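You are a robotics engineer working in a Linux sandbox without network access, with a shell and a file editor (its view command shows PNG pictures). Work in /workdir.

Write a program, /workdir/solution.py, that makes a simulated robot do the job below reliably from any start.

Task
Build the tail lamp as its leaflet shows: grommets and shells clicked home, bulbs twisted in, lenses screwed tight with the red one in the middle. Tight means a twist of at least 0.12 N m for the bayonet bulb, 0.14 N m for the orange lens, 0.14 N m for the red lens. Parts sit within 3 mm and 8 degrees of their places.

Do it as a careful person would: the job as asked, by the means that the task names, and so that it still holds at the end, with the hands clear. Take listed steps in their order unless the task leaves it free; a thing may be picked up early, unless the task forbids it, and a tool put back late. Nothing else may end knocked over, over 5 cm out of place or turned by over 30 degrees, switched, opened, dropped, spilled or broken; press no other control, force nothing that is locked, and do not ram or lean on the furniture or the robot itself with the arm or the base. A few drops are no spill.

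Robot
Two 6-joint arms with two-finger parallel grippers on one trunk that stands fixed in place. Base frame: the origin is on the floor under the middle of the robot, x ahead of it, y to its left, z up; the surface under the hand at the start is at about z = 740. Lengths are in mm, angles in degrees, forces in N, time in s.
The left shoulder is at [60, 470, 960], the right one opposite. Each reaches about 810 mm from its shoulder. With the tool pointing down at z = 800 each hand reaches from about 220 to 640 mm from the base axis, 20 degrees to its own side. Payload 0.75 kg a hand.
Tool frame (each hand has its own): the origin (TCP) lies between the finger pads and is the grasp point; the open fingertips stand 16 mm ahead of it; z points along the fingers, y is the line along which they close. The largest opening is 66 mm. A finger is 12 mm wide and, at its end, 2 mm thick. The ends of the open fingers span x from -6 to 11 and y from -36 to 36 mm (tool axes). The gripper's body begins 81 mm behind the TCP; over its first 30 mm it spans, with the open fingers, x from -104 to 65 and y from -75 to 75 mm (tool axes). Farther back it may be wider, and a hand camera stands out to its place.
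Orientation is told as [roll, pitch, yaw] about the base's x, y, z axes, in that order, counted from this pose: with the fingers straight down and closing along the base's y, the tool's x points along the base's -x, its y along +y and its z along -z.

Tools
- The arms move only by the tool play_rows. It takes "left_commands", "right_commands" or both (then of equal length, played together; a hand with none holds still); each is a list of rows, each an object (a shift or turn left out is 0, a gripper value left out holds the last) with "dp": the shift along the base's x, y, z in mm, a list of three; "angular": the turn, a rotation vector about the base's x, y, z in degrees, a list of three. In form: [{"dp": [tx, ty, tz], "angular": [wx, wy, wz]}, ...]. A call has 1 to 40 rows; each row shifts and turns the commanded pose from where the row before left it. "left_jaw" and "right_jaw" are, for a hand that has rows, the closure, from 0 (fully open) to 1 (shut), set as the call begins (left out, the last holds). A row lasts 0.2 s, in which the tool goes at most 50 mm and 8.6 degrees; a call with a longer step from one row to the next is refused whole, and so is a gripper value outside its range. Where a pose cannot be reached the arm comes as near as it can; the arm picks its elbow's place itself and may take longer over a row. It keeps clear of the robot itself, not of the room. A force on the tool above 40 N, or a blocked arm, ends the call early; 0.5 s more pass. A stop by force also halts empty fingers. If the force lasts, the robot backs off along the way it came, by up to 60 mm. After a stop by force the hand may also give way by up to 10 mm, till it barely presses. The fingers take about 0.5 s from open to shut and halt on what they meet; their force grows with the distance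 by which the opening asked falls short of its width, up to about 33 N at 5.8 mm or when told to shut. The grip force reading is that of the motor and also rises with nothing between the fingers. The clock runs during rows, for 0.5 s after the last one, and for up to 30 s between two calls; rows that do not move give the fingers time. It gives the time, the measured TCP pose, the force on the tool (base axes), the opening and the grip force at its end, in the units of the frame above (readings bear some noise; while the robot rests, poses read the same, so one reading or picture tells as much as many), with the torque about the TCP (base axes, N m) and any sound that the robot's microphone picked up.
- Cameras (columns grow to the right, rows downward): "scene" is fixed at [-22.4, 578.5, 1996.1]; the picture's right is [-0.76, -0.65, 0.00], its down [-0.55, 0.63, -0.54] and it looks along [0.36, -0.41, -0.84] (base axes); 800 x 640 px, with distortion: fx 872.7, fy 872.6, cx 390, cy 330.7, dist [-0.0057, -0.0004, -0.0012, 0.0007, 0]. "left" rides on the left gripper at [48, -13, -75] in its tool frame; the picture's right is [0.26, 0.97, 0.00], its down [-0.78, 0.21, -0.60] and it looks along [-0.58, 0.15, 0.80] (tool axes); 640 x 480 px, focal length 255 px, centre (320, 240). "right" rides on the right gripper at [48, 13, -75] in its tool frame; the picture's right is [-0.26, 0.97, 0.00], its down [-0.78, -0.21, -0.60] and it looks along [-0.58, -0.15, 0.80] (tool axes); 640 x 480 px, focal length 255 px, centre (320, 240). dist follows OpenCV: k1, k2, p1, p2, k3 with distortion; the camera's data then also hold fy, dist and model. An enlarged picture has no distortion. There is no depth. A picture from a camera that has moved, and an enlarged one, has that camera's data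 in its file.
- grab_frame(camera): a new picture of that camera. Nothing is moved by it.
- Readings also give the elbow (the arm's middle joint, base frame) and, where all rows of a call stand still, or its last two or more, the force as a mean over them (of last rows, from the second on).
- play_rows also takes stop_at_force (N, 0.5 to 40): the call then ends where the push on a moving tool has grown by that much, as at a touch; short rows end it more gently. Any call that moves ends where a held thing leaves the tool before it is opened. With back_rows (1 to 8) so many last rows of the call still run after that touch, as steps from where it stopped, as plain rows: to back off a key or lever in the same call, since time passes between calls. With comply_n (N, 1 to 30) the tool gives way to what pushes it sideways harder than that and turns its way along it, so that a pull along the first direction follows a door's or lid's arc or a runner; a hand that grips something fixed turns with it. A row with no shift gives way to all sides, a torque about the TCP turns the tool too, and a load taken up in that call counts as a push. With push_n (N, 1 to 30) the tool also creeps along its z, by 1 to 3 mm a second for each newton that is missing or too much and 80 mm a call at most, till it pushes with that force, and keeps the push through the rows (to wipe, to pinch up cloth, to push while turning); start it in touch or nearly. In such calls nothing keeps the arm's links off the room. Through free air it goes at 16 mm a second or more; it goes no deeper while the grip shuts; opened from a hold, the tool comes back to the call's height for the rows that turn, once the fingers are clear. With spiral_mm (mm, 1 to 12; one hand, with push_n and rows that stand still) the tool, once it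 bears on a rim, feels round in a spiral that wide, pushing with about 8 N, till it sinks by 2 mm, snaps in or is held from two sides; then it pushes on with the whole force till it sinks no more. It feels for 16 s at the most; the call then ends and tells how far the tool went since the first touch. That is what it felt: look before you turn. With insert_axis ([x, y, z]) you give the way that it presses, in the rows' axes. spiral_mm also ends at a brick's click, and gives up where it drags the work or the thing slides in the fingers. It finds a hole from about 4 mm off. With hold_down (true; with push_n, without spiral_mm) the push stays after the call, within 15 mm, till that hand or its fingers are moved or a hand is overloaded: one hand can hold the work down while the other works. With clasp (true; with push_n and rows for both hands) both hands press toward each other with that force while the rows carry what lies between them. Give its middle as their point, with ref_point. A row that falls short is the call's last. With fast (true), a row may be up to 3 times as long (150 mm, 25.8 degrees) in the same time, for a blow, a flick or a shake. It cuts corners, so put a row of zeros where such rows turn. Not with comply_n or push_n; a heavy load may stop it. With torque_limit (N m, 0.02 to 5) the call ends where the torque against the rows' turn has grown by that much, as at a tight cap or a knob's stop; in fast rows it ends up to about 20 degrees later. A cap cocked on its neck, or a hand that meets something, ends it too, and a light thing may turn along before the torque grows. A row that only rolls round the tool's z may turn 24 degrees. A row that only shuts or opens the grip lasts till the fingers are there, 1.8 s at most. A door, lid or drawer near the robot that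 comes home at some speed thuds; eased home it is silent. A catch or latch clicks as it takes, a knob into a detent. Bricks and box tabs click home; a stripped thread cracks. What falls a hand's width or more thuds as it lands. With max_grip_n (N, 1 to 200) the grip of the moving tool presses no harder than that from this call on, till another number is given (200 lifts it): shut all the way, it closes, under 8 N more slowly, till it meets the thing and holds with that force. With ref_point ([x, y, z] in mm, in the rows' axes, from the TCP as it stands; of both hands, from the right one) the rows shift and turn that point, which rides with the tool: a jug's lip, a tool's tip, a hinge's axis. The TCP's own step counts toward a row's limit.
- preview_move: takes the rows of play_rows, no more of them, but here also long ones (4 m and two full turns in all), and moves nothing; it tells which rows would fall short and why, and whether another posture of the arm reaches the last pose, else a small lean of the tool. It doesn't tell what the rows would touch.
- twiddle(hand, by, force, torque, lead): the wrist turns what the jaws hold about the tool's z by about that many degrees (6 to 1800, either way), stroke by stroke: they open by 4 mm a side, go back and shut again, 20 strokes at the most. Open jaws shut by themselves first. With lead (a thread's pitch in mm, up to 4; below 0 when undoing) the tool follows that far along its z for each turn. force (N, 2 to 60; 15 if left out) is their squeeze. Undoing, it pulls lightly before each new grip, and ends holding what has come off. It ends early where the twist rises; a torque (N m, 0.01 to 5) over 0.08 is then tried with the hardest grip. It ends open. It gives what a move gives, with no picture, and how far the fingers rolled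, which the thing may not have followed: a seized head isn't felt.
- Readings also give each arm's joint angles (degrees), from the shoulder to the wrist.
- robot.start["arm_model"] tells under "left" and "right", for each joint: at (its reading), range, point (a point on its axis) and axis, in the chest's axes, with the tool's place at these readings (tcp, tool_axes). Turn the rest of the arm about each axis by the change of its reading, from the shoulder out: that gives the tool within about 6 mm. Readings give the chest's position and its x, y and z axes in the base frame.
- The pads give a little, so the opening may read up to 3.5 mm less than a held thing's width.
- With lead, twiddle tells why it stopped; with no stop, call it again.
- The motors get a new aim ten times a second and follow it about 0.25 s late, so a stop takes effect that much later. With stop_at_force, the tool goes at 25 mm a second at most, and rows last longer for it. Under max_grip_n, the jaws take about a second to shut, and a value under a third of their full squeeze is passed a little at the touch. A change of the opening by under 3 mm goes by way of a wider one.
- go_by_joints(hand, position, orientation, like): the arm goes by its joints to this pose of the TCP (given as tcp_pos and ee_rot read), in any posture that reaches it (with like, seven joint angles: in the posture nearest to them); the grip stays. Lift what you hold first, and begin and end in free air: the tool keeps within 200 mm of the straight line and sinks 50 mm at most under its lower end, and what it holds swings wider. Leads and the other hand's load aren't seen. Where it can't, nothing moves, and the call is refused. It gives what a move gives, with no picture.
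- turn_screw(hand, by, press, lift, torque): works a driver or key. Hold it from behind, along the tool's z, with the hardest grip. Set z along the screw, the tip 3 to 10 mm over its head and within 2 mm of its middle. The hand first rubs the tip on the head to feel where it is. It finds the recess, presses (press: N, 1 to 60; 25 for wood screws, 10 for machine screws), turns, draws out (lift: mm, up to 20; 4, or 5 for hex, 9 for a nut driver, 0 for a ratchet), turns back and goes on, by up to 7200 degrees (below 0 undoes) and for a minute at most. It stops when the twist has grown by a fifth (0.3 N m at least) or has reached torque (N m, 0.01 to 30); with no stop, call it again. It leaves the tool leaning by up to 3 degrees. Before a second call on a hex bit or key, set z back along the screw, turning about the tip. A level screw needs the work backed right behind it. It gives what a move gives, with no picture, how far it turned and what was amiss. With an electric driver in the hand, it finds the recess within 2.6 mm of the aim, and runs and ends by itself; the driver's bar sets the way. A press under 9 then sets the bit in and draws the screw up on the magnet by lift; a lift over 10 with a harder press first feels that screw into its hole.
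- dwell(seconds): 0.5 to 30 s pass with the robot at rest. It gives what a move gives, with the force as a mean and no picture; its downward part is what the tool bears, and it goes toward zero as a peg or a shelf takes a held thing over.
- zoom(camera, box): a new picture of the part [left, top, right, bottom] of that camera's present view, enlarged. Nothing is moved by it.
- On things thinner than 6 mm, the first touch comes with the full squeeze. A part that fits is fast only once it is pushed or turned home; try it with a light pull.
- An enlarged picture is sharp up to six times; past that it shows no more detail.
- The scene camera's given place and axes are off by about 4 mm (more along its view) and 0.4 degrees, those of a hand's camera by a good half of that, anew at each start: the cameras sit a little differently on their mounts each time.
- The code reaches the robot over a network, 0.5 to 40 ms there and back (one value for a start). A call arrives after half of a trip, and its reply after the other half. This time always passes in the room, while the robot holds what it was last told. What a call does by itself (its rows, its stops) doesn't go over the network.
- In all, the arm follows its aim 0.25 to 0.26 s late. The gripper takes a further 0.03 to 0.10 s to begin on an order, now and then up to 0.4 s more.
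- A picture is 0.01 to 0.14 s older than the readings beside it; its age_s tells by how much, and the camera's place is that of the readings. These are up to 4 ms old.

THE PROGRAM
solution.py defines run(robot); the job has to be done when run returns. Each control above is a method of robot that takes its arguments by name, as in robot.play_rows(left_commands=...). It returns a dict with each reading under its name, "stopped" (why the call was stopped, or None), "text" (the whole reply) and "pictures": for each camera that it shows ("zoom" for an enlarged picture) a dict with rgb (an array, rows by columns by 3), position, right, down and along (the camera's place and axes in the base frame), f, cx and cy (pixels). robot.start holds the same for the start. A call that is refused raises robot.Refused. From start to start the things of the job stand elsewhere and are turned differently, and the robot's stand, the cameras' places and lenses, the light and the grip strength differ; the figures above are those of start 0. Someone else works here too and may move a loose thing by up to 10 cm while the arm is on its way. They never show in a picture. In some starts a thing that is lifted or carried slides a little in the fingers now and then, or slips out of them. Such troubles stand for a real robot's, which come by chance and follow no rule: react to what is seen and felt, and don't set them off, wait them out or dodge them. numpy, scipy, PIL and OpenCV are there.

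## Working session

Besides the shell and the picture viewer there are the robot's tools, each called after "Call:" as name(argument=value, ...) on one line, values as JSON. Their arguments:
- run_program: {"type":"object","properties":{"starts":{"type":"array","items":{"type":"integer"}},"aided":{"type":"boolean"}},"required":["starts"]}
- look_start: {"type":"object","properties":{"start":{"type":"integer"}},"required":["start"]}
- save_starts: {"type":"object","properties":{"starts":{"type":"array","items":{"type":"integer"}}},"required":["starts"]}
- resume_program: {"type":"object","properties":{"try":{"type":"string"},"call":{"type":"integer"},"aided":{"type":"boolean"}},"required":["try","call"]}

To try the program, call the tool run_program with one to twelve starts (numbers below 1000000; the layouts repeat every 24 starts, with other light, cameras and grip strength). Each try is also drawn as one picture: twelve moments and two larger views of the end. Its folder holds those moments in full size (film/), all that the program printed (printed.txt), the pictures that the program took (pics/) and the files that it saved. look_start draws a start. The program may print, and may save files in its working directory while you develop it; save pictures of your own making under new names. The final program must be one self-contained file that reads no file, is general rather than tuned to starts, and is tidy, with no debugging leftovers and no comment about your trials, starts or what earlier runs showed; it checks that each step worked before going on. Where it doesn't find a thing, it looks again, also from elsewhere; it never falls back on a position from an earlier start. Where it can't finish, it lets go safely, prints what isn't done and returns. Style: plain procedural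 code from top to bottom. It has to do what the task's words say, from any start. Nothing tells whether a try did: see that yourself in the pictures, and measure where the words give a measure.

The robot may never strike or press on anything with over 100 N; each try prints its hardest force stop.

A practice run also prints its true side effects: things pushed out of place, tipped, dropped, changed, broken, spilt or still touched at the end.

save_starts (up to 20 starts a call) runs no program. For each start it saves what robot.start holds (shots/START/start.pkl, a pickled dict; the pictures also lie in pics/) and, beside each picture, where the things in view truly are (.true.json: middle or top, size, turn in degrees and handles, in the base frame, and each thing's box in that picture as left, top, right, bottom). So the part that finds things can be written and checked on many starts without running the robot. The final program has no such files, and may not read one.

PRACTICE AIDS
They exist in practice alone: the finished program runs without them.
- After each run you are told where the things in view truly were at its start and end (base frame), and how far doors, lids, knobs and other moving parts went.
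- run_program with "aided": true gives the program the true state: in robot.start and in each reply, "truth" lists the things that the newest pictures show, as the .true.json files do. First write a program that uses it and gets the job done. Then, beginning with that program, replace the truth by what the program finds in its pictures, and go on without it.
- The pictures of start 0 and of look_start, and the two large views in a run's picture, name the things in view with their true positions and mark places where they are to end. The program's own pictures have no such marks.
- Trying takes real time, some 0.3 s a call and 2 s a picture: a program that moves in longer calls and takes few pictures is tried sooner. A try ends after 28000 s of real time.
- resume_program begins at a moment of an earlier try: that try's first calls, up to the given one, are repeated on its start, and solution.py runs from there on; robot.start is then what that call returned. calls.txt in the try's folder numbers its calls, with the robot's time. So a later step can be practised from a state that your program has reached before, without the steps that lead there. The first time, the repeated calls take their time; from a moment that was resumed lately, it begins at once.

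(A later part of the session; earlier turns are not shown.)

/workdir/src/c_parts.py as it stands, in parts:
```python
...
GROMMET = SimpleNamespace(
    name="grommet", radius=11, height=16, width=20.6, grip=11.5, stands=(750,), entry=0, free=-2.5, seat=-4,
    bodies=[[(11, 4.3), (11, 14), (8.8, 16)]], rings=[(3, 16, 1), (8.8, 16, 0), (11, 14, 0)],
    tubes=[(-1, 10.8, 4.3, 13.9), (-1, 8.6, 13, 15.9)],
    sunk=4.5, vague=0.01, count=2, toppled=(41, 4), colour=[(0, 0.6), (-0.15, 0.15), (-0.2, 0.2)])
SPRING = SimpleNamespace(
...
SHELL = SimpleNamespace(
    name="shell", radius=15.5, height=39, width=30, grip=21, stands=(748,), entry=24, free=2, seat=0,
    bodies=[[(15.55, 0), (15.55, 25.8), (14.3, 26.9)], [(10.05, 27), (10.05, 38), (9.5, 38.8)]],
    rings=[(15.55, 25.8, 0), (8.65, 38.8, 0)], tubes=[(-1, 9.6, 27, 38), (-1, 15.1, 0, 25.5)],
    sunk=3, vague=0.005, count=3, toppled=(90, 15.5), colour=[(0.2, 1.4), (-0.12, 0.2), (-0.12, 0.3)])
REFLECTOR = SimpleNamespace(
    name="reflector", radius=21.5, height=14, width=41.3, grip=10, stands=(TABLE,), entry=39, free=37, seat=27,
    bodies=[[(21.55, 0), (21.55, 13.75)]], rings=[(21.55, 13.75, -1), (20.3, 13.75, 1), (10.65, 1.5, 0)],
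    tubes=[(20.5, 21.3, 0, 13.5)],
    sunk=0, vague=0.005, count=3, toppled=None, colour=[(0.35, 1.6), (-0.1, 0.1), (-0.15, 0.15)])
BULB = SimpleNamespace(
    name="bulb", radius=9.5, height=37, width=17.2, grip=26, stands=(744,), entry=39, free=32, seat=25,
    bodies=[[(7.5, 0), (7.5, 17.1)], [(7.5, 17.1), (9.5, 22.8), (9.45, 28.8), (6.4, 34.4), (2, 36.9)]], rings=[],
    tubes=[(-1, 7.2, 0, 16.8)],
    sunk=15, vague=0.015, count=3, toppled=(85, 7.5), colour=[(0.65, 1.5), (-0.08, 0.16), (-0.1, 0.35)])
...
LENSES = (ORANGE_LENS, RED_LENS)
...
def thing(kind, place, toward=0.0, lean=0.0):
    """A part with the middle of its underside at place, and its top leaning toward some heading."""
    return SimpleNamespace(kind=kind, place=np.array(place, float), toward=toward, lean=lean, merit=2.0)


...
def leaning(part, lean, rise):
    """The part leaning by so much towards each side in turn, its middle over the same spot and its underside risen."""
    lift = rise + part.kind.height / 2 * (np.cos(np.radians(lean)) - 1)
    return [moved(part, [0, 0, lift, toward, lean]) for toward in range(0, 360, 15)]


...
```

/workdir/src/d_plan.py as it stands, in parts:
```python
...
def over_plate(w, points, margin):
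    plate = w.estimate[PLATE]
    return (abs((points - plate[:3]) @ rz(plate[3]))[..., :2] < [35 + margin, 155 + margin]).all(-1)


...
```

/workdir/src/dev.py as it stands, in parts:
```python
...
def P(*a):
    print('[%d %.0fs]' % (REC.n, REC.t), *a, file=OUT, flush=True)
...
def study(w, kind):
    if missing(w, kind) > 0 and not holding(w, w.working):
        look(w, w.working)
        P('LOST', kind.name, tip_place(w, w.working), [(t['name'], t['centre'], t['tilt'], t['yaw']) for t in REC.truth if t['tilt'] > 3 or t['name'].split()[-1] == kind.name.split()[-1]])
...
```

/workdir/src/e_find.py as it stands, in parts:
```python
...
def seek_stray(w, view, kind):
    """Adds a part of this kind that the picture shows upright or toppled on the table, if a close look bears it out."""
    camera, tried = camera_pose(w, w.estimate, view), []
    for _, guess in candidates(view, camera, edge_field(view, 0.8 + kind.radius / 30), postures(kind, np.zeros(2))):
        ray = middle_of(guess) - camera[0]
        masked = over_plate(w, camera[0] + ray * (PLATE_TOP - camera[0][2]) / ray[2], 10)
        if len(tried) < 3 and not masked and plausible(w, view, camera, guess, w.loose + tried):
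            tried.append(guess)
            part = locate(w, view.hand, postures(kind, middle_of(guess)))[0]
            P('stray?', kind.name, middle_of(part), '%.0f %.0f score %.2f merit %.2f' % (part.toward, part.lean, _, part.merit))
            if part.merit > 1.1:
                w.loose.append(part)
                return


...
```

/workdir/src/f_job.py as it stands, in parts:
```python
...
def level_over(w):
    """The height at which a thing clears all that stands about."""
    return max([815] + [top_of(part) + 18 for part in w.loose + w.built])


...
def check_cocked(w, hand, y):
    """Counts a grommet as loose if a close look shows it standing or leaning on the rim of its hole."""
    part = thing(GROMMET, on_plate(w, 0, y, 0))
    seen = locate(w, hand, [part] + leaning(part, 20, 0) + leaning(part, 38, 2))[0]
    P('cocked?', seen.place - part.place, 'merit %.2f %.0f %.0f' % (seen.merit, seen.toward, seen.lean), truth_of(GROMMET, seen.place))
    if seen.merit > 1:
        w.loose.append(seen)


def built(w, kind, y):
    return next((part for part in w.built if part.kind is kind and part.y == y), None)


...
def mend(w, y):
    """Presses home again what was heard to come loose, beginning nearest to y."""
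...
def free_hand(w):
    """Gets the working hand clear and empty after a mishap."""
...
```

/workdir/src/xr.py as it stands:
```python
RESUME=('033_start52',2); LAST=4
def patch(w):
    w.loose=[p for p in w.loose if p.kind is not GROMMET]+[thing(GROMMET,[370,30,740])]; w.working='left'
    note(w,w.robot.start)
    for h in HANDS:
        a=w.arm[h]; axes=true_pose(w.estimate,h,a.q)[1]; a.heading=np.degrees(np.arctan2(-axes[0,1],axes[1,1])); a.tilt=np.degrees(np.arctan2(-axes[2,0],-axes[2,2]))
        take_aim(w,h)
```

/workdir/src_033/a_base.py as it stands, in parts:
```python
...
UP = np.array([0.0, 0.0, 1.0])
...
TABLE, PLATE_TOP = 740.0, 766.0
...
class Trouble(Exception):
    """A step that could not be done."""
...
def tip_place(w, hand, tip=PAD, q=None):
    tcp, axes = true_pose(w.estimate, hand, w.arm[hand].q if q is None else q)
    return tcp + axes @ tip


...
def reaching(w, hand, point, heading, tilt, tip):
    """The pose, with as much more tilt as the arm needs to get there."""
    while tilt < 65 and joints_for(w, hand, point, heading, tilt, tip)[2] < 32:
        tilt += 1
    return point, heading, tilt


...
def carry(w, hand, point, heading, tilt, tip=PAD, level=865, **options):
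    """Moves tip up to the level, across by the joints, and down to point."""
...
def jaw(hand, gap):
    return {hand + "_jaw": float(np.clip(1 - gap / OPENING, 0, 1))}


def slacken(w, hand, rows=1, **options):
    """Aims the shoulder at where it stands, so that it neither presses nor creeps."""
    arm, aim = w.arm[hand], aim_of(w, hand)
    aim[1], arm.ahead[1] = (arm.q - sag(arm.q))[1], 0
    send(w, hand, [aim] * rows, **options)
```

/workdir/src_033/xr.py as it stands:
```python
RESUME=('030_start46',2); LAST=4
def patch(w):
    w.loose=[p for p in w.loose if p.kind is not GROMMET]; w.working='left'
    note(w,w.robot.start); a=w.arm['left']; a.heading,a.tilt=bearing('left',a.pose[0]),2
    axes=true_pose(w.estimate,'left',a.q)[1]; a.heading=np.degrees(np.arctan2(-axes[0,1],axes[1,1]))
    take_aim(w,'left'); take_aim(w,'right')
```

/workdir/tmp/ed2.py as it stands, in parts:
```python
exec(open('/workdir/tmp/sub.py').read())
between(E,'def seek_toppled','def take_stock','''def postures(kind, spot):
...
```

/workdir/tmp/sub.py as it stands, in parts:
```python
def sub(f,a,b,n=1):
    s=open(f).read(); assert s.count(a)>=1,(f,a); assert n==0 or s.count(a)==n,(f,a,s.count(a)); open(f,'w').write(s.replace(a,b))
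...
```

```bash
cd /workdir; cat runs/036_start52/notes.txt | cut -c1-200
```

```text
[78 170s] ==== STEP 2 put_in grommet 136.0
[79 172s]   carried 0.1
[80 172s] locate grommet left tilt 2 2 [364.5  26.7 740.1] [-5.5 -3.3  0.1] merit 0.02 0 0 
[82 172s] stray? grommet [459. -63. 750.] -1 44 score 0.53 merit 0.80
[83 172s] stray? grommet [350.9  82.3 750.3] 112 40 score 0.53 merit 1.00
[84 172s] stray? grommet [452.5 -19.4 750.1] -5 45 score 0.51 merit 0.98
[85 185s]   carried 0.6
[87 185s] stray? grommet [351.5  83.1 750.5] 109 41 score 0.68 merit 1.05
[88 185s] stray? grommet [ 439.1 -140.   749.9] 270 51 score 0.48 merit 1.13
[89 203s]   carried 3.1
[90 208s]   carried 1.5
[91 208s] locate grommet right tilt -1.3398873600874452 -1.3398873600874452 [ 435.1 -124.6  745. ] [-4.   9.1  0.1] merit 0.25 271 52 
[93 208s] stray? grommet [ 580.5 -169.1  750. ] 302 44 score 0.40 merit 0.73
[94 224s]   carried 1.0
[96 237s]   carried 0.9
[98 251s]   carried 2.2
[100 264s]   carried 0.6
[102 278s]   carried 0.6
[104 292s]   carried 3.0
[106 292s] stray? grommet [459.6 -44.1 750.3] -1 44 score 0.46 merit 0.50
[107 292s] stray? grommet [458.9 -92.  750.1] -2 42 score 0.39 merit 0.53
[108 307s]   carried 0.6
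[110 320s]   carried 3.3
[112 333s]   carried 1.2
[114 333s] stray? grommet [351.5  82.7 750.2] 109 50 score 0.70 merit 1.27
[115 348s]   carried 3.7
[116 353s]   carried 2.2
[117 353s] locate grommet left tilt 39.93235635792846 39.93235635792846 [350.4  74.1 743.7] [-3.1 -2.8 -1.3] merit 1.67 109 52 TRUE [347.0, 82.0, 750.0] tilt 50
[122 359s] at part 744.0 [-0.2 -0.  -0. ] 1.3
[123 361s] shut 20.7 [ 0.4 -1.3  0.9] -0.8
[125 368s]   carried 1.7
[126 368s] plate 0.79 tilt -12.025166147423704 q [ 36.1  60.3  39.7  -2.5  93.4 -20.7]
[127 368s] held grommet near [ 2.7 -0.5  1.2 -0.   0.7] 0.005 0.53 far [ 4.2  0.2  0.3  0.3 -2.4] -0.003 1.25
[133 374s] held grommet near [-0.   0.   0.   0.2 -0.7] 0.000 1.23 far [-0.1  0.   0.2  0.1 -0.7] -0.001 1.25
[133 374s]   sink [-0.2  0.   3.6] 0.0 20.7
[134 375s]   sink [-0.3  0.1  3.4] 2.1 20.7
[135 376s]   sink [-0.3 -0.3  2.7] 2.7 20.7
[136 377s]   sink [-0.2 -0.4 -1.1] 2.1 20.7
[139 380s] seated? grommet [-0.1  0.4  0.2] merit 1.42 TRUE [495.0, 161.0, 769.0] tilt 0
[139 380s] ==== STEP 3 click_home grommet 136.0
[144 385s]   sink [0.2 0.3 3.5] 0.4 0.0
[145 386s]   sink [ 0.9 -0.4  2.5] 2.9 0.0
[146 386s] HEARD snap
[146 386s]   sink [ 0.7 -0.1  2.2] 3.8 0.0
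[147 387s]   sink [0.7 0.2 2. ] 9.8 0.0
[148 389s] ALL DONE
[149 394s]   carried 2.2
```

```bash
cd /workdir; cat > tmp/ed3.py <<'EOF'
exec(open('/workdir/tmp/sub.py').read())
sub(C,'toppled=(41, 4)','toppled=(50, 5)')
sub(E,'''        masked = over_plate(w, camera[0] + ray * (PLATE_TOP - camera[0][2]) / ray[2], 10)
''','''        masked = over_plate(w, camera[0] + np.outer([1, (PLATE_TOP - camera[0][2]) / ray[2]], ray), 12).any()
''')
sub(E,'if part.merit > 1.1:','if part.merit > 1.2:')
sub(F,'[part] + leaning(part, 20, 0) + leaning(part, 38, 2)','[part] + leaning(part, 14, -1) + leaning(part, 28, 0) + leaning(part, *GROMMET.toppled)')
sub('/workdir/src/xr.py',"'033_start52'","'030_start46'")
sub('/workdir/src/xr.py',"+[thing(GROMMET,[370,30,740])]","")
EOF
python3 tmp/ed3.py; ./build.sh src/f_job.py src/xr.py src/dev.py
```

```text
(no output)
```

Call:
resume_program(try="030_start46", call=112, aided=true)

```text
start 46: the program ran to its end; ended at 236 s after 47 calls; force stops 0; side effects: none; picture: runs/037_start46/film.png
truly, at the start (base frame, mm): coil spring middle [469.0, 394.0, 755.0], turned -94.0 degrees; brown rivet disc middle [527.0, 390.0, 759.0], turned -94.0 degrees; chrome reflector middle [539.0, -208.0, 747.0], turned -90.0 degrees; coil spring middle [464.0, 335.0, 755.0], turned -24.0 degrees; brown rivet disc middle [522.0, 330.0, 759.0], turned -69.0 degrees; chrome reflector middle [471.0, -213.0, 747.0], turned -110.0 degrees; coil spring middle [460.0, 275.0, 755.0], turned 46.0 degrees; brown rivet disc middle [518.0, 270.0, 759.0], turned -44.0 degrees; chrome reflector middle [553.0, -290.0, 747.0], turned -119.0 degrees; holder shell middle [585.0, 385.0, 767.0], turned -94.0 degrees; bayonet bulb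 middle [310.0, -82.0, 762.0], turned -65.0 degrees; orange lens middle [675.0, -258.0, 774.0], turned -70.0 degrees; holder shell middle [580.0, 326.0, 767.0], turned -94.0 degrees; bayonet bulb middle [330.0, -122.0, 762.0], turned -65.0 degrees; red lens middle [611.0, -168.0, 774.0], turned -83.0 degrees; holder shell middle [575.0, 266.0, 767.0], turned -94.0 degrees
truly, at the end (base frame, mm): coil spring middle [469.0, 394.0, 755.0], turned -94.0 degrees; brown rivet disc middle [527.0, 390.0, 759.0], turned -94.0 degrees; coil spring middle [464.0, 335.0, 755.0], turned -24.0 degrees; brown rivet disc middle [522.0, 330.0, 759.0], turned -69.0 degrees; chrome reflector middle [471.0, -213.0, 747.0], turned -110.0 degrees; coil spring middle [460.0, 275.0, 755.0], turned 46.0 degrees; brown rivet disc middle [518.0, 270.0, 759.0], turned -44.0 degrees; chrome reflector middle [553.0, -290.0, 747.0], turned -119.0 degrees; holder shell middle [585.0, 385.0, 767.0], turned -94.0 degrees; bayonet bulb middle [311.0, -79.0, 762.0], turned -64.0 degrees; orange lens middle [675.0, -258.0, 774.0], turned -70.0 degrees; holder shell middle [580.0, 326.0, 767.0], turned -94.0 degrees; bayonet bulb middle [330.0, -119.0, 762.0], turned -64.0 degrees; red lens middle [611.0, -168.0, 774.0], turned -83.0 degrees; holder shell middle [575.0, 266.0, 767.0], turned -94.0 degrees; bayonet bulb middle [351.0, -160.0, 762.0], turned -63.0 degrees
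The tail lamp is built.
```

```bash
cd /workdir; cat runs/037_start46/notes.txt | cut -c1-200
```

```text
[71 183s] ==== STEP 2 put_in grommet 136.0
[72 185s]   carried 1.5
[73 185s] over left 0 plate 0.82
[74 185s] seated? grommet [ 1.4 -6.1 -0.1] merit 0.81 
[75 185s] cocked? [ 1.1  0.2 -1.4] merit 1.29 267 22 
[76 192s]   carried 1.6
[77 192s] locate grommet left tilt -19.54020895862333 -19.54020895862333 [499.7 154.5 763.8] [-0.2  0.3 -0.7] merit 1.56 267 23 
[85 200s] at part 763.8440130194243 [-0.3  0.4 -2.3] 4.2
[86 202s] shut 20.7 [-0.1 -1.2 -2.3] 0.0
[88 209s]   carried 0.7
[89 209s] plate 0.96 tilt 3.121408945740832 q [35.5 45.8 67.3 -1.3 65.2  2.1]
[90 209s] held grommet near [0.9 0.5 1.2 1.7 1.6] 0.006 1.33 far [0.4 0.4 2.1 2.  1.5] -0.002 1.36
[97 215s] held grommet near [-0.1 -0.1  0.1  0.5  0.5] 0.005 1.23 far [-0.3 -0.1  0.3  1.   0.6] 0.003 1.30
[97 215s]   sink [-0.3  0.2  5.1] 1.0 20.7
[98 216s]   sink [-0.9  0.7  3.1] 3.0 20.7
[99 217s]   sink [ 0.8 -0.7  2. ] 0.2 20.7
[100 217s]   sink [ 0.7 -0.3  1.1] 1.0 20.7
[101 218s]   sink [ 0.7 -0.   0.8] 2.7 20.7
[102 219s]   sink [ 0.6 -0.   0.5] 1.8 20.7
[105 222s] seated? grommet [ 0.4 -0.5  0.3] merit 1.49 
[105 222s] ==== STEP 3 click_home grommet 136.0
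[111 228s] HEARD snap
[112 228s]   sink [0.1 0.1 1.5] 1.7 0.3
[113 229s]   sink [-0.5 -0.3  1. ] 3.2 0.3
[114 230s]   sink [-0.2 -0.5  0.9] 5.5 0.3
[115 232s] ALL DONE
[116 236s]   carried 2.2
```

```bash
cd /workdir; cat > src/xd.py <<'EOF'

_bring, DROPPED, RNG = bring_over, set(), None
DROP = ('spring', 'rivet disc', 'shell', 'reflector', 'bulb', 'orange lens')
def bring_over(w, hand, goal, rise):
    global RNG
    arm = w.arm[hand]; held = arm.held
    RNG = RNG or np.random.default_rng(int(abs(w.robot.start['left_tcp_pos'][0]) * 10))
    if held.kind.name in DROP and held.kind.name not in DROPPED and sum(p.kind is held.kind for p in w.built) == held.kind.count - 1 and goal[2] > 750:
        DROPPED.add(held.kind.name)
        here = tip_place(w, hand, held.tip); f = RNG.uniform(0.1, 0.6)
        p = here * (1 - f) + goal * f; p[2] = level_over(w)
        carry(w, hand, *reaching(w, hand, p, arm.heading, arm.tilt, held.tip), held.tip, level=level_over(w))
        slacken(w, hand, 3, **jaw(hand, 66)); slacken(w, hand, 5, **jaw(hand, 0))
        raise Trouble('dropped on purpose at %s' % p)
    _bring(w, hand, goal, rise)
def persist(w, step, kind, y):
    if (kind is BULB and step is tighten) or (kind in LENSES and step is tighten): return
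    if step is click_home and not built(w, kind, y): return
    if kind in (REFLECTOR, BULB) and not built(w, SHELL, y): w.built.append(thing(kind, [0, 0, 0])); w.built[-1].y = 999; return
    for attempt in range(3):
        try:
            if attempt:
                study(w, kind); free_hand(w); mend(w, y)
            step(w, kind, y)
            return mend(w, y)
        except Trouble as trouble:
            P('TROUBLE', trouble)
            if 'was found' in str(trouble) or 'reached' in str(trouble) or attempt == 2:
                P('GIVEN UP', kind.name); return free_hand(w)
EOF
./build.sh src/f_job.py src/xd.py src/dev.py
```

```text
(no output)
```

Call:
run_program(starts=[26,27,28,29], aided=true)

```text
start 26: the program ran to its end; ended at 1146 s after 850 calls; force stops 0; side effects: none; picture: runs/038_start26/film.png
truly, at the start (base frame, mm): coil spring middle [383.0, 350.0, 755.0], turned -71.0 degrees; brown rivet disc middle [437.0, 369.0, 759.0], turned -71.0 degrees; chrome reflector middle [573.0, -140.0, 747.0], turned -94.0 degrees; coil spring middle [402.0, 293.0, 755.0], turned -1.0 degrees; brown rivet disc middle [457.0, 312.0, 759.0], turned -46.0 degrees; chrome reflector middle [535.0, -244.0, 747.0], turned -113.0 degrees; coil spring middle [422.0, 236.0, 755.0], turned 69.0 degrees; brown rivet disc middle [477.0, 255.0, 759.0], turned -21.0 degrees; holder shell middle [492.0, 388.0, 767.0], turned -71.0 degrees; bayonet bulb middle [404.0, -193.0, 762.0], turned -81.0 degrees; orange lens middle [697.0, -257.0, 774.0], turned -111.0 degrees; holder shell middle [512.0, 331.0, 767.0], turned -71.0 degrees; bayonet bulb middle [411.0, -237.0, 762.0], turned -81.0 degrees; red lens middle [669.0, -156.0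, 774.0], turned -103.0 degrees; holder shell middle [532.0, 274.0, 767.0], turned -71.0 degrees; bayonet bulb middle [418.0, -282.0, 762.0], turned -81.0 degrees
truly, at the end (base frame, mm): coil spring middle [422.0, 280.0, 755.0], turned -71.0 degrees; brown rivet disc middle [464.0, 283.0, 751.0], turned -70.0 degrees; chrome reflector middle [495.0, 25.0, 800.0], turned -98.0 degrees; chrome reflector middle [495.0, -57.0, 800.0], turned -99.0 degrees; brown rivet disc middle [495.0, -58.0, 787.0], turned -92.0 degrees; holder shell middle [495.0, 107.0, 786.0], turned -110.0 degrees; orange lens middle [495.0, -57.0, 804.0], turned -96.0 degrees; holder shell middle [495.0, 25.0, 786.0], turned -78.0 degrees; red lens middle [495.0, 25.0, 804.0], turned -81.0 degrees; holder shell middle [495.0, -57.0, 786.0], turned -60.0 degrees; orange lens middle [495.0, 107.0, 804.0], turned -23.0 degrees; mounting grommet middle [495.0, 161.0, 768.0], turned -71.0 degrees; mounting grommet middle [495.0, -111.0, 768.0], turned -106.0 degrees; bulb rest middle [420.0, -280.0, 748.0], turned -79.0 degrees; parts board middle [463.0, 310.0, 750.0], turned -71.0 degrees
The tail lamp is built.

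start 27: the program ran to its end; ended at 971 s after 706 calls; force stops 0; side effects: none; picture: runs/038_start27/film.png
truly, at the start (base frame, mm): coil spring middle [471.0, 412.0, 755.0], turned -119.0 degrees; brown rivet disc middle [521.0, 384.0, 759.0], turned -119.0 degrees; chrome reflector middle [554.0, -180.0, 747.0], turned -92.0 degrees; coil spring middle [442.0, 359.0, 755.0], turned -49.0 degrees; brown rivet disc middle [493.0, 331.0, 759.0], turned -94.0 degrees; chrome reflector middle [482.0, -231.0, 747.0], turned -93.0 degrees; coil spring middle [413.0, 306.0, 755.0], turned 21.0 degrees; brown rivet disc middle [464.0, 279.0, 759.0], turned -69.0 degrees; chrome reflector middle [442.0, -388.0, 747.0], turned -95.0 degrees; holder shell middle [572.0, 356.0, 767.0], turned -119.0 degrees; bayonet bulb middle [384.0, -98.0, 762.0], turned -79.0 degrees; orange lens middle [621.0, -256.0, 774.0], turned -71.0 degrees; holder shell middle [544.0, 304.0, 767.0], turned -119.0 degrees; bayonet bulb middle [393.0, -142.0, 762.0], turned -79.0 degrees; red lens middle [628.0, -151.0, 774.0], turned -86.0 degrees; holder shell middle [515.0, 251.0, 767.0], turned -119.0 degrees
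truly, at the end (base frame, mm): brown rivet disc middle [495.0, 107.0, 781.0], turned -59.0 degrees; chrome reflector middle [495.0, 25.0, 800.0], turned -93.0 degrees; chrome reflector middle [479.0, -199.0, 747.0], turned -93.0 degrees; chrome reflector middle [494.0, -57.0, 800.0], turned -63.0 degrees; holder shell middle [495.0, -57.0, 786.0], turned -120.0 degrees; bayonet bulb middle [495.0, 25.0, 810.0], turned -65.0 degrees; orange lens middle [495.0, -57.0, 804.0], turned -56.0 degrees; holder shell middle [495.0, 25.0, 786.0], turned -146.0 degrees; bayonet bulb middle [495.0, -57.0, 810.0], turned -80.0 degrees; red lens middle [495.0, 25.0, 804.0], turned -71.0 degrees; holder shell middle [562.0, 223.0, 756.0], turned 38.0 degrees; bayonet bulb middle [430.0, -141.0, 758.0], turned -76.0 degrees; orange lens middle [495.0, 107.0, 804.0], turned -86.0 degrees; mounting grommet middle [495.0, 161.0, 768.0], turned -87.0 degrees; mounting grommet middle [495.0, -111.0, 768.0], turned -106.0 degrees; parts board middle [490.0, 333.0, 750.0], turned -120.0 degrees
The tail lamp is built.

start 28: the program ran to its end; ended at 1035 s after 816 calls; force stops 0; side effects: none; picture: runs/038_start28/film.png
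truly, at the start (base frame, mm): coil spring middle [454.0, 342.0, 755.0], turned -98.0 degrees; brown rivet disc middle [512.0, 334.0, 759.0], turned -98.0 degrees; chrome reflector middle [604.0, -199.0, 747.0], turned -108.0 degrees; coil spring middle [446.0, 283.0, 755.0], turned -28.0 degrees; brown rivet disc middle [503.0, 275.0, 759.0], turned -73.0 degrees; chrome reflector middle [518.0, -198.0, 747.0], turned -81.0 degrees; coil spring middle [437.0, 224.0, 755.0], turned 42.0 degrees; brown rivet disc middle [495.0, 215.0, 759.0], turned -48.0 degrees; chrome reflector middle [548.0, -381.0, 747.0], turned -77.0 degrees; holder shell middle [569.0, 326.0, 767.0], turned -98.0 degrees; bayonet bulb middle [427.0, -163.0, 762.0], turned -90.0 degrees; orange lens middle [719.0, -231.0, 774.0], turned -68.0 degrees; holder shell middle [561.0, 267.0, 767.0], turned -98.0 degrees; bayonet bulb middle [427.0, -208.0, 762.0], turned -90.0 degrees; red lens middle [651.0, -103.0, 774.0], turned -120.0 degrees; holder shell middle [552.0, 207.0, 767.0], turned -98.0 degrees
truly, at the end (base frame, mm): brown rivet disc middle [503.0, 249.0, 751.0], turned -99.0 degrees; chrome reflector middle [495.0, 25.0, 800.0], turned -85.0 degrees; coil spring middle [452.0, 265.0, 755.0], turned -30.0 degrees; chrome reflector middle [495.0, -57.0, 800.0], turned -92.0 degrees; brown rivet disc middle [495.0, -57.0, 787.0], turned -40.0 degrees; chrome reflector middle [495.0, 107.0, 800.0], turned -75.0 degrees; holder shell middle [495.0, 25.0, 786.0], turned -129.0 degrees; orange lens middle [495.0, 107.0, 804.0], turned -6.0 degrees; holder shell middle [495.0, 107.0, 786.0], turned -112.0 degrees; bayonet bulb middle [699.0, -187.0, 749.0], turned -168.0 degrees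; red lens middle [495.0, 25.0, 804.0], turned -102.0 degrees; holder shell middle [495.0, -57.0, 786.0], turned -160.0 degrees; bayonet bulb middle [495.0, 107.0, 810.0], turned -108.0 degrees; orange lens middle [495.0, -57.0, 804.0], turned -67.0 degrees; mounting grommet middle [495.0, -111.0, 768.0], turned -117.0 degrees; mounting grommet middle [495.0, 161.0, 768.0], turned -26.0 degrees
The tail lamp is built.

start 29: the program ran to its end; ended at 1854 s after 979 calls; force stops 0; side effects: none; picture: runs/038_start29/film.png
truly, at the start (base frame, mm): coil spring middle [403.0, 346.0, 755.0], turned -65.0 degrees; brown rivet disc middle [455.0, 370.0, 759.0], turned -65.0 degrees; chrome reflector middle [603.0, -144.0, 747.0], turned -93.0 degrees; coil spring middle [428.0, 292.0, 755.0], turned 5.0 degrees; brown rivet disc middle [480.0, 316.0, 759.0], turned -40.0 degrees; chrome reflector middle [581.0, -277.0, 747.0], turned -109.0 degrees; coil spring middle [453.0, 237.0, 755.0], turned 75.0 degrees; brown rivet disc middle [505.0, 261.0, 759.0], turned -15.0 degrees; chrome reflector middle [493.0, -313.0, 747.0], turned -55.0 degrees; holder shell middle [508.0, 394.0, 767.0], turned -65.0 degrees; bayonet bulb middle [393.0, -62.0, 762.0], turned -73.0 degrees; orange lens middle [682.0, -261.0, 774.0], turned -82.0 degrees; holder shell middle [533.0, 340.0, 767.0], turned -65.0 degrees; bayonet bulb middle [407.0, -105.0, 762.0], turned -73.0 degrees; red lens middle [683.0, -145.0, 774.0], turned -108.0 degrees; holder shell middle [558.0, 285.0, 767.0], turned -65.0 degrees
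truly, at the end (base frame, mm): coil spring middle [465.0, 195.0, 748.0], turned 24.0 degrees; brown rivet disc middle [485.0, 221.0, 751.0], turned -65.0 degrees; chrome reflector middle [495.0, 25.0, 800.0], turned -79.0 degrees; brown rivet disc middle [495.0, -57.0, 787.0], turned -115.0 degrees; chrome reflector middle [496.0, 107.0, 800.0], turned -36.0 degrees; chrome reflector middle [495.0, -57.0, 800.0], turned -42.0 degrees; holder shell middle [495.0, 107.0, 786.0], turned -89.0 degrees; orange lens middle [495.0, 107.0, 804.0], turned -13.0 degrees; holder shell middle [495.0, 25.0, 786.0], turned -76.0 degrees; bayonet bulb middle [495.0, 25.0, 810.0], turned -61.0 degrees; red lens middle [495.0, 25.0, 804.0], turned -76.0 degrees; holder shell middle [495.0, -57.0, 786.0], turned -56.0 degrees; bayonet bulb middle [464.0, -97.0, 784.0], turned -75.0 degrees; orange lens middle [495.0, -57.0, 804.0], turned -73.0 degrees; mounting grommet middle [495.0, 161.0, 768.0], turned -81.0 degrees; mounting grommet middle [495.0, -111.0, 768.0], turned -105.0 degrees
The tail lamp is built.
```

```bash
cd /workdir; for s in 26 27 28 29; do echo "== $s"; grep "TROUBLE\|LOST\|stray\|GIVEN\|Error\|locate.* [1-9][0-9] \(TRUE.*\)\?$" runs/038_start$s/notes.txt | cut -c1-230; done
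```

```text
== 26
[200 289s] TROUBLE dropped on purpose at [417.1 284.8 826. ]
[271 381s] TROUBLE dropped on purpose at [458.6 289.5 826. ]
[272 381s] LOST rivet disc [460.3 288.2 827.9] [('brown rivet disc', [458.0, 286.0, 751.0], 0, -71.0), ('brown rivet disc', [495.0, 25.0, 787.0], 0, -109.0), ('brown rivet disc', [495.0, -57.0, 787.0], 0, -94.0)]
[283 393s] stray? rivet disc [460.5 290.4 748.3] 0 0 score 0.75 merit 1.79
[337 468s] TROUBLE no rivet disc could be picked up
[400 550s] TROUBLE no rivet disc could be picked up
[400 550s] GIVEN UP rivet disc
[488 656s] TROUBLE dropped on purpose at [498.5 299.6 826. ]
[489 656s] LOST shell [499.4 297.9 847.3] [('holder shell', [497.0, 296.0, 767.0], 0, -71.0), ('holder shell', [495.0, 25.0, 786.0], 0, -78.0), ('holder shell', [495.0, -57.0, 786.0], 0, -60.0)]
[602 797s] TROUBLE dropped on purpose at [ 529.8 -203.2  826. ]
[603 797s] LOST reflector [ 528.3 -202.7  836.8] [('chrome reflector', [495.0, 25.0, 800.0], 0, -98.0), ('chrome reflector', [524.0, -205.0, 747.0], 0, -113.0)]
[710 933s] TROUBLE dropped on purpose at [ 423.7 -166.   846. ]
[711 933s] LOST bulb [ 423.1 -166.5  872.8] [('bayonet bulb', [447.0, -156.0, 749.0], 85, -34.0), ('bayonet bulb', [495.0, 25.0, 810.0], 0, -114.0)]
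[722 953s] stray? bulb [ 451.7 -155.   749.6] 62 87 score 0.53 merit 0.92
[723 953s] stray? bulb [ 438.7 -170.8  748.1] 234 82 score 0.37 merit 1.04
[726 966s] stray? bulb [ 450.9 -153.9  748.7] 54 84 score 0.48 merit 1.13
[729 978s] stray? bulb [ 451.5 -153.9  747.8] 52 87 score 0.55 merit 1.36
[729 978s] TROUBLE no bulb can be reached
[729 978s] GIVEN UP bulb
[807 1096s] TROUBLE dropped on purpose at [ 615.7 -171.2  856. ]
[808 1096s] LOST orange lens [ 612.4 -174.   893.4] [('bayonet bulb', [447.0, -156.0, 749.0], 85, -34.0), ('orange lens', [611.0, -176.0, 774.0], 0, -111.0), ('red lens', [495.0, 25.0, 804.0], 0, -81.0)]
== 27
[236 329s] TROUBLE dropped on purpose at [444. 239. 826.]
[237 329s] LOST spring [447.2 236.9 834.6] [('coil spring', [495.0, 25.0, 777.0], 0, -157.0), ('coil spring', [495.0, -57.0, 777.0], 0, -27.0), ('coil spring', [447.0, 227.0, 747.0], 0, 22.0)]
[308 421s] TROUBLE dropped on purpose at [503.5 231.2 826. ]
[309 421s] LOST rivet disc [504.4 232.3 830.7] [('brown rivet disc', [502.0, 216.0, 748.0], 25, -118.0), ('brown rivet disc', [495.0, 25.0, 787.0], 0, -122.0), ('brown rivet disc', [495.0, -57.0, 787.0], 0, -144.0)]
[318 430s] stray? rivet disc [502.8 230.1 738.9] 0 0 score 0.72 merit 1.46
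[430 564s] TROUBLE dropped on purpose at [506.2 231.2 826. ]
[431 564s] LOST shell [509.  231.1 843.9] [('holder shell', [495.0, -57.0, 786.0], 0, -120.0), ('holder shell', [495.0, 25.0, 786.0], 0, -146.0), ('holder shell', [562.0, 223.0, 756.0], 90, 38.0)]
[440 573s] stray? shell [535.7 269.1 755.3] 328 89 score 0.36 merit 0.64
[447 617s] stray? shell [559.9 236.1 754.3] 309 90 score 0.51 merit 1.47
[447 617s] TROUBLE no shell can be reached
[447 617s] GIVEN UP shell
[493 697s] TROUBLE dropped on purpose at [ 488.8 -189.4  826. ]
[568 798s] TROUBLE dropped on purpose at [ 433.9 -131.7  846. ]
[669 923s] TROUBLE dropped on purpose at [ 593.3 -194.3  856. ]
[670 923s] LOST orange lens [ 590.4 -196.   898.8] [('orange lens', [588.0, -207.0, 774.0], 0, -71.0), ('red lens', [495.0, 25.0, 804.0], 0, -71.0), ('holder shell', [562.0, 223.0, 756.0], 90, 38.0)]
== 28
[200 278s] TROUBLE dropped on purpose at [455.7 258.3 826. ]
[201 278s] LOST spring [456.4 257.1 836.5] [('coil spring', [495.0, -57.0, 777.0], 0, -61.0), ('coil spring', [455.0, 260.0, 755.0], 0, -29.0), ('coil spring', [495.0, 25.0, 777.0], 0, 22.0)]
[273 366s] TROUBLE dropped on purpose at [506.1 243.4 826. ]
[274 366s] LOST rivet disc [507.4 242.6 830.5] [('brown rivet disc', [505.0, 245.0, 751.0], 0, -98.0), ('brown rivet disc', [495.0, 25.0, 787.0], 0, -95.0), ('brown rivet disc', [495.0, -57.0, 787.0], 0, -29.0)]
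[330 442s] TROUBLE no rivet disc could be picked up
[384 513s] TROUBLE no rivet disc could be picked up
[384 513s] GIVEN UP rivet disc
[481 622s] TROUBLE dropped on purpose at [543.8 226.  826. ]
[482 622s] LOST shell [545.3 225.3 849.1] [('holder shell', [495.0, 25.0, 786.0], 0, -129.0), ('holder shell', [542.0, 229.0, 767.0], 0, -98.0), ('holder shell', [495.0, -57.0, 786.0], 0, -160.0)]
[594 758s] TROUBLE dropped on purpose at [ 513.1 -173.8  826. ]
[595 758s] LOST reflector [ 514.6 -173.4  837.3] [('chrome reflector', [495.0, 25.0, 800.0], 0, -85.0), ('chrome reflector', [513.0, -173.0, 747.0], 0, -80.0), ('chrome reflector', [495.0, 107.0, 800.0], 0, -75.0)]
[698 884s] TROUBLE dropped on purpose at [ 461.4 -133.7  845.9]
[699 884s] LOST bulb [ 461.  -134.7  872.6] [('bayonet bulb', [495.0, 25.0, 810.0], 0, -121.0), ('bayonet bulb', [699.0, -187.0, 749.0], 85, -168.0)]
[774 980s] TROUBLE dropped on purpose at [ 589.7 -242.5  855.9]
[775 980s] LOST orange lens [ 589.1 -243.2  900.7] [('orange lens', [495.0, 107.0, 804.0], 0, -6.0), ('bayonet bulb', [699.0, -187.0, 749.0], 85, -168.0), ('red lens', [495.0, 25.0, 804.0], 0, -102.0)]
== 29
[195 281s] TROUBLE dropped on purpose at [457.5 202.1 826. ]
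[196 281s] LOST spring [459.6 202.2 834.6] [('coil spring', [457.0, 210.0, 755.0], 0, -66.0), ('coil spring', [495.0, 25.0, 777.0], 0, 26.0), ('coil spring', [495.0, -57.0, 777.0], 0, 8.0)]
[264 368s] TROUBLE dropped on purpose at [478.8 218.2 826. ]
[265 368s] LOST rivet disc [478.2 216.2 829.8] [('brown rivet disc', [478.0, 223.0, 751.0], 0, -65.0), ('brown rivet disc', [495.0, -57.0, 787.0], 0, -121.0), ('brown rivet disc', [495.0, 25.0, 787.0], 0, -46.0)]
[274 377s] stray? rivet disc [478.8 218.7 742.4] 0 0 score 0.66 merit 1.40
[328 450s] TROUBLE no rivet disc could be picked up
[389 529s] TROUBLE no rivet disc could be picked up
[389 529s] GIVEN UP rivet disc
[469 627s] TROUBLE dropped on purpose at [512.7 338.4 826. ]
[470 627s] LOST shell [515.6 338.  847.6] [('coil spring', [465.0, 195.0, 748.0], 90, 24.0), ('holder shell', [513.0, 345.0, 767.0], 0, -65.0), ('holder shell', [495.0, 25.0, 786.0], 0, -76.0), ('holder shell', [495.0, -57.0, 786.
[613 860s] TROUBLE dropped on purpose at [ 491.5 -205.2  826. ]
[614 860s] LOST reflector [ 495.1 -205.5  836.7] [('coil spring', [465.0, 195.0, 748.0], 90, 24.0), ('chrome reflector', [495.0, 25.0, 800.0], 0, -79.0), ('chrome reflector', [496.0, 107.0, 800.0], 0, -36.0), ('chrome reflector', 
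[719 994s] TROUBLE dropped on purpose at [ 460.4 -103.3  846. ]
[720 994s] LOST bulb [ 460.8 -100.8  873.4] [('coil spring', [465.0, 195.0, 748.0], 90, 24.0), ('bayonet bulb', [495.0, 107.0, 810.0], 0, -57.0), ('bayonet bulb', [495.0, 25.0, 810.0], 0, -61.0), ('bayonet bulb', [464.0, -97.0, 78
[729 1002s] stray? bulb [444.1 -12.1 749. ] 180 86 score 0.37 merit 0.94
[775 1244s] stray? bulb [446.9  58.8 751.3] 179 88 score 0.41 merit 1.20
[777 1260s] locate bulb left tilt -31.7104455517386 -31.7104455517386 [471.7  57.6 751.9] [ 6.3 -1.   1.3] merit 0.75 180 89 TRUE [495.0, 25.0, 810.0] tilt 0
[779 1260s] stray? bulb [428.3 -66.9 749. ] 91 87 score 0.38 merit 0.68
[786 1299s] stray? bulb [447.5 145.1 749.1] 257 83 score 0.36 merit 0.44
[791 1321s] stray? bulb [446.7  58.8 751.5] 179 87 score 0.39 merit 1.12
[796 1344s] stray? bulb [492.1 204.5 749. ] 300 87 score 0.38 merit 0.39
[803 1378s] stray? bulb [767.8 127.8 749.8] 274 87 score 0.45 merit 0.90
[804 1378s] stray? bulb [791.6  69.2 747.9] 45 86 score 0.40 merit 0.66
[805 1378s] stray? bulb [697.  -42.6 750.4] 269 90 score 0.37 merit 0.61
[808 1388s] stray? bulb [756.9 110.3 749.9] 256 85 score 0.48 merit 0.89
[809 1388s] stray? bulb [540.6  16.4 748.8] 270 84 score 0.47 merit 0.73
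[816 1422s] stray? bulb [759.8 293.3 748.6] 75 86 score 0.36 merit 0.63
[869 1706s] TROUBLE no bulb was found
[869 1706s] GIVEN UP bulb
[942 1807s] TROUBLE dropped on purpose at [ 595.8 -262.   856. ]
[943 1807s] LOST orange lens [ 595.2 -262.4  897.4] [('coil spring', [465.0, 195.0, 748.0], 90, 24.0), ('orange lens', [495.0, 107.0, 804.0], 0, -13.0), ('red lens', [495.0, 25.0, 804.0], 0, -76.0)]
```

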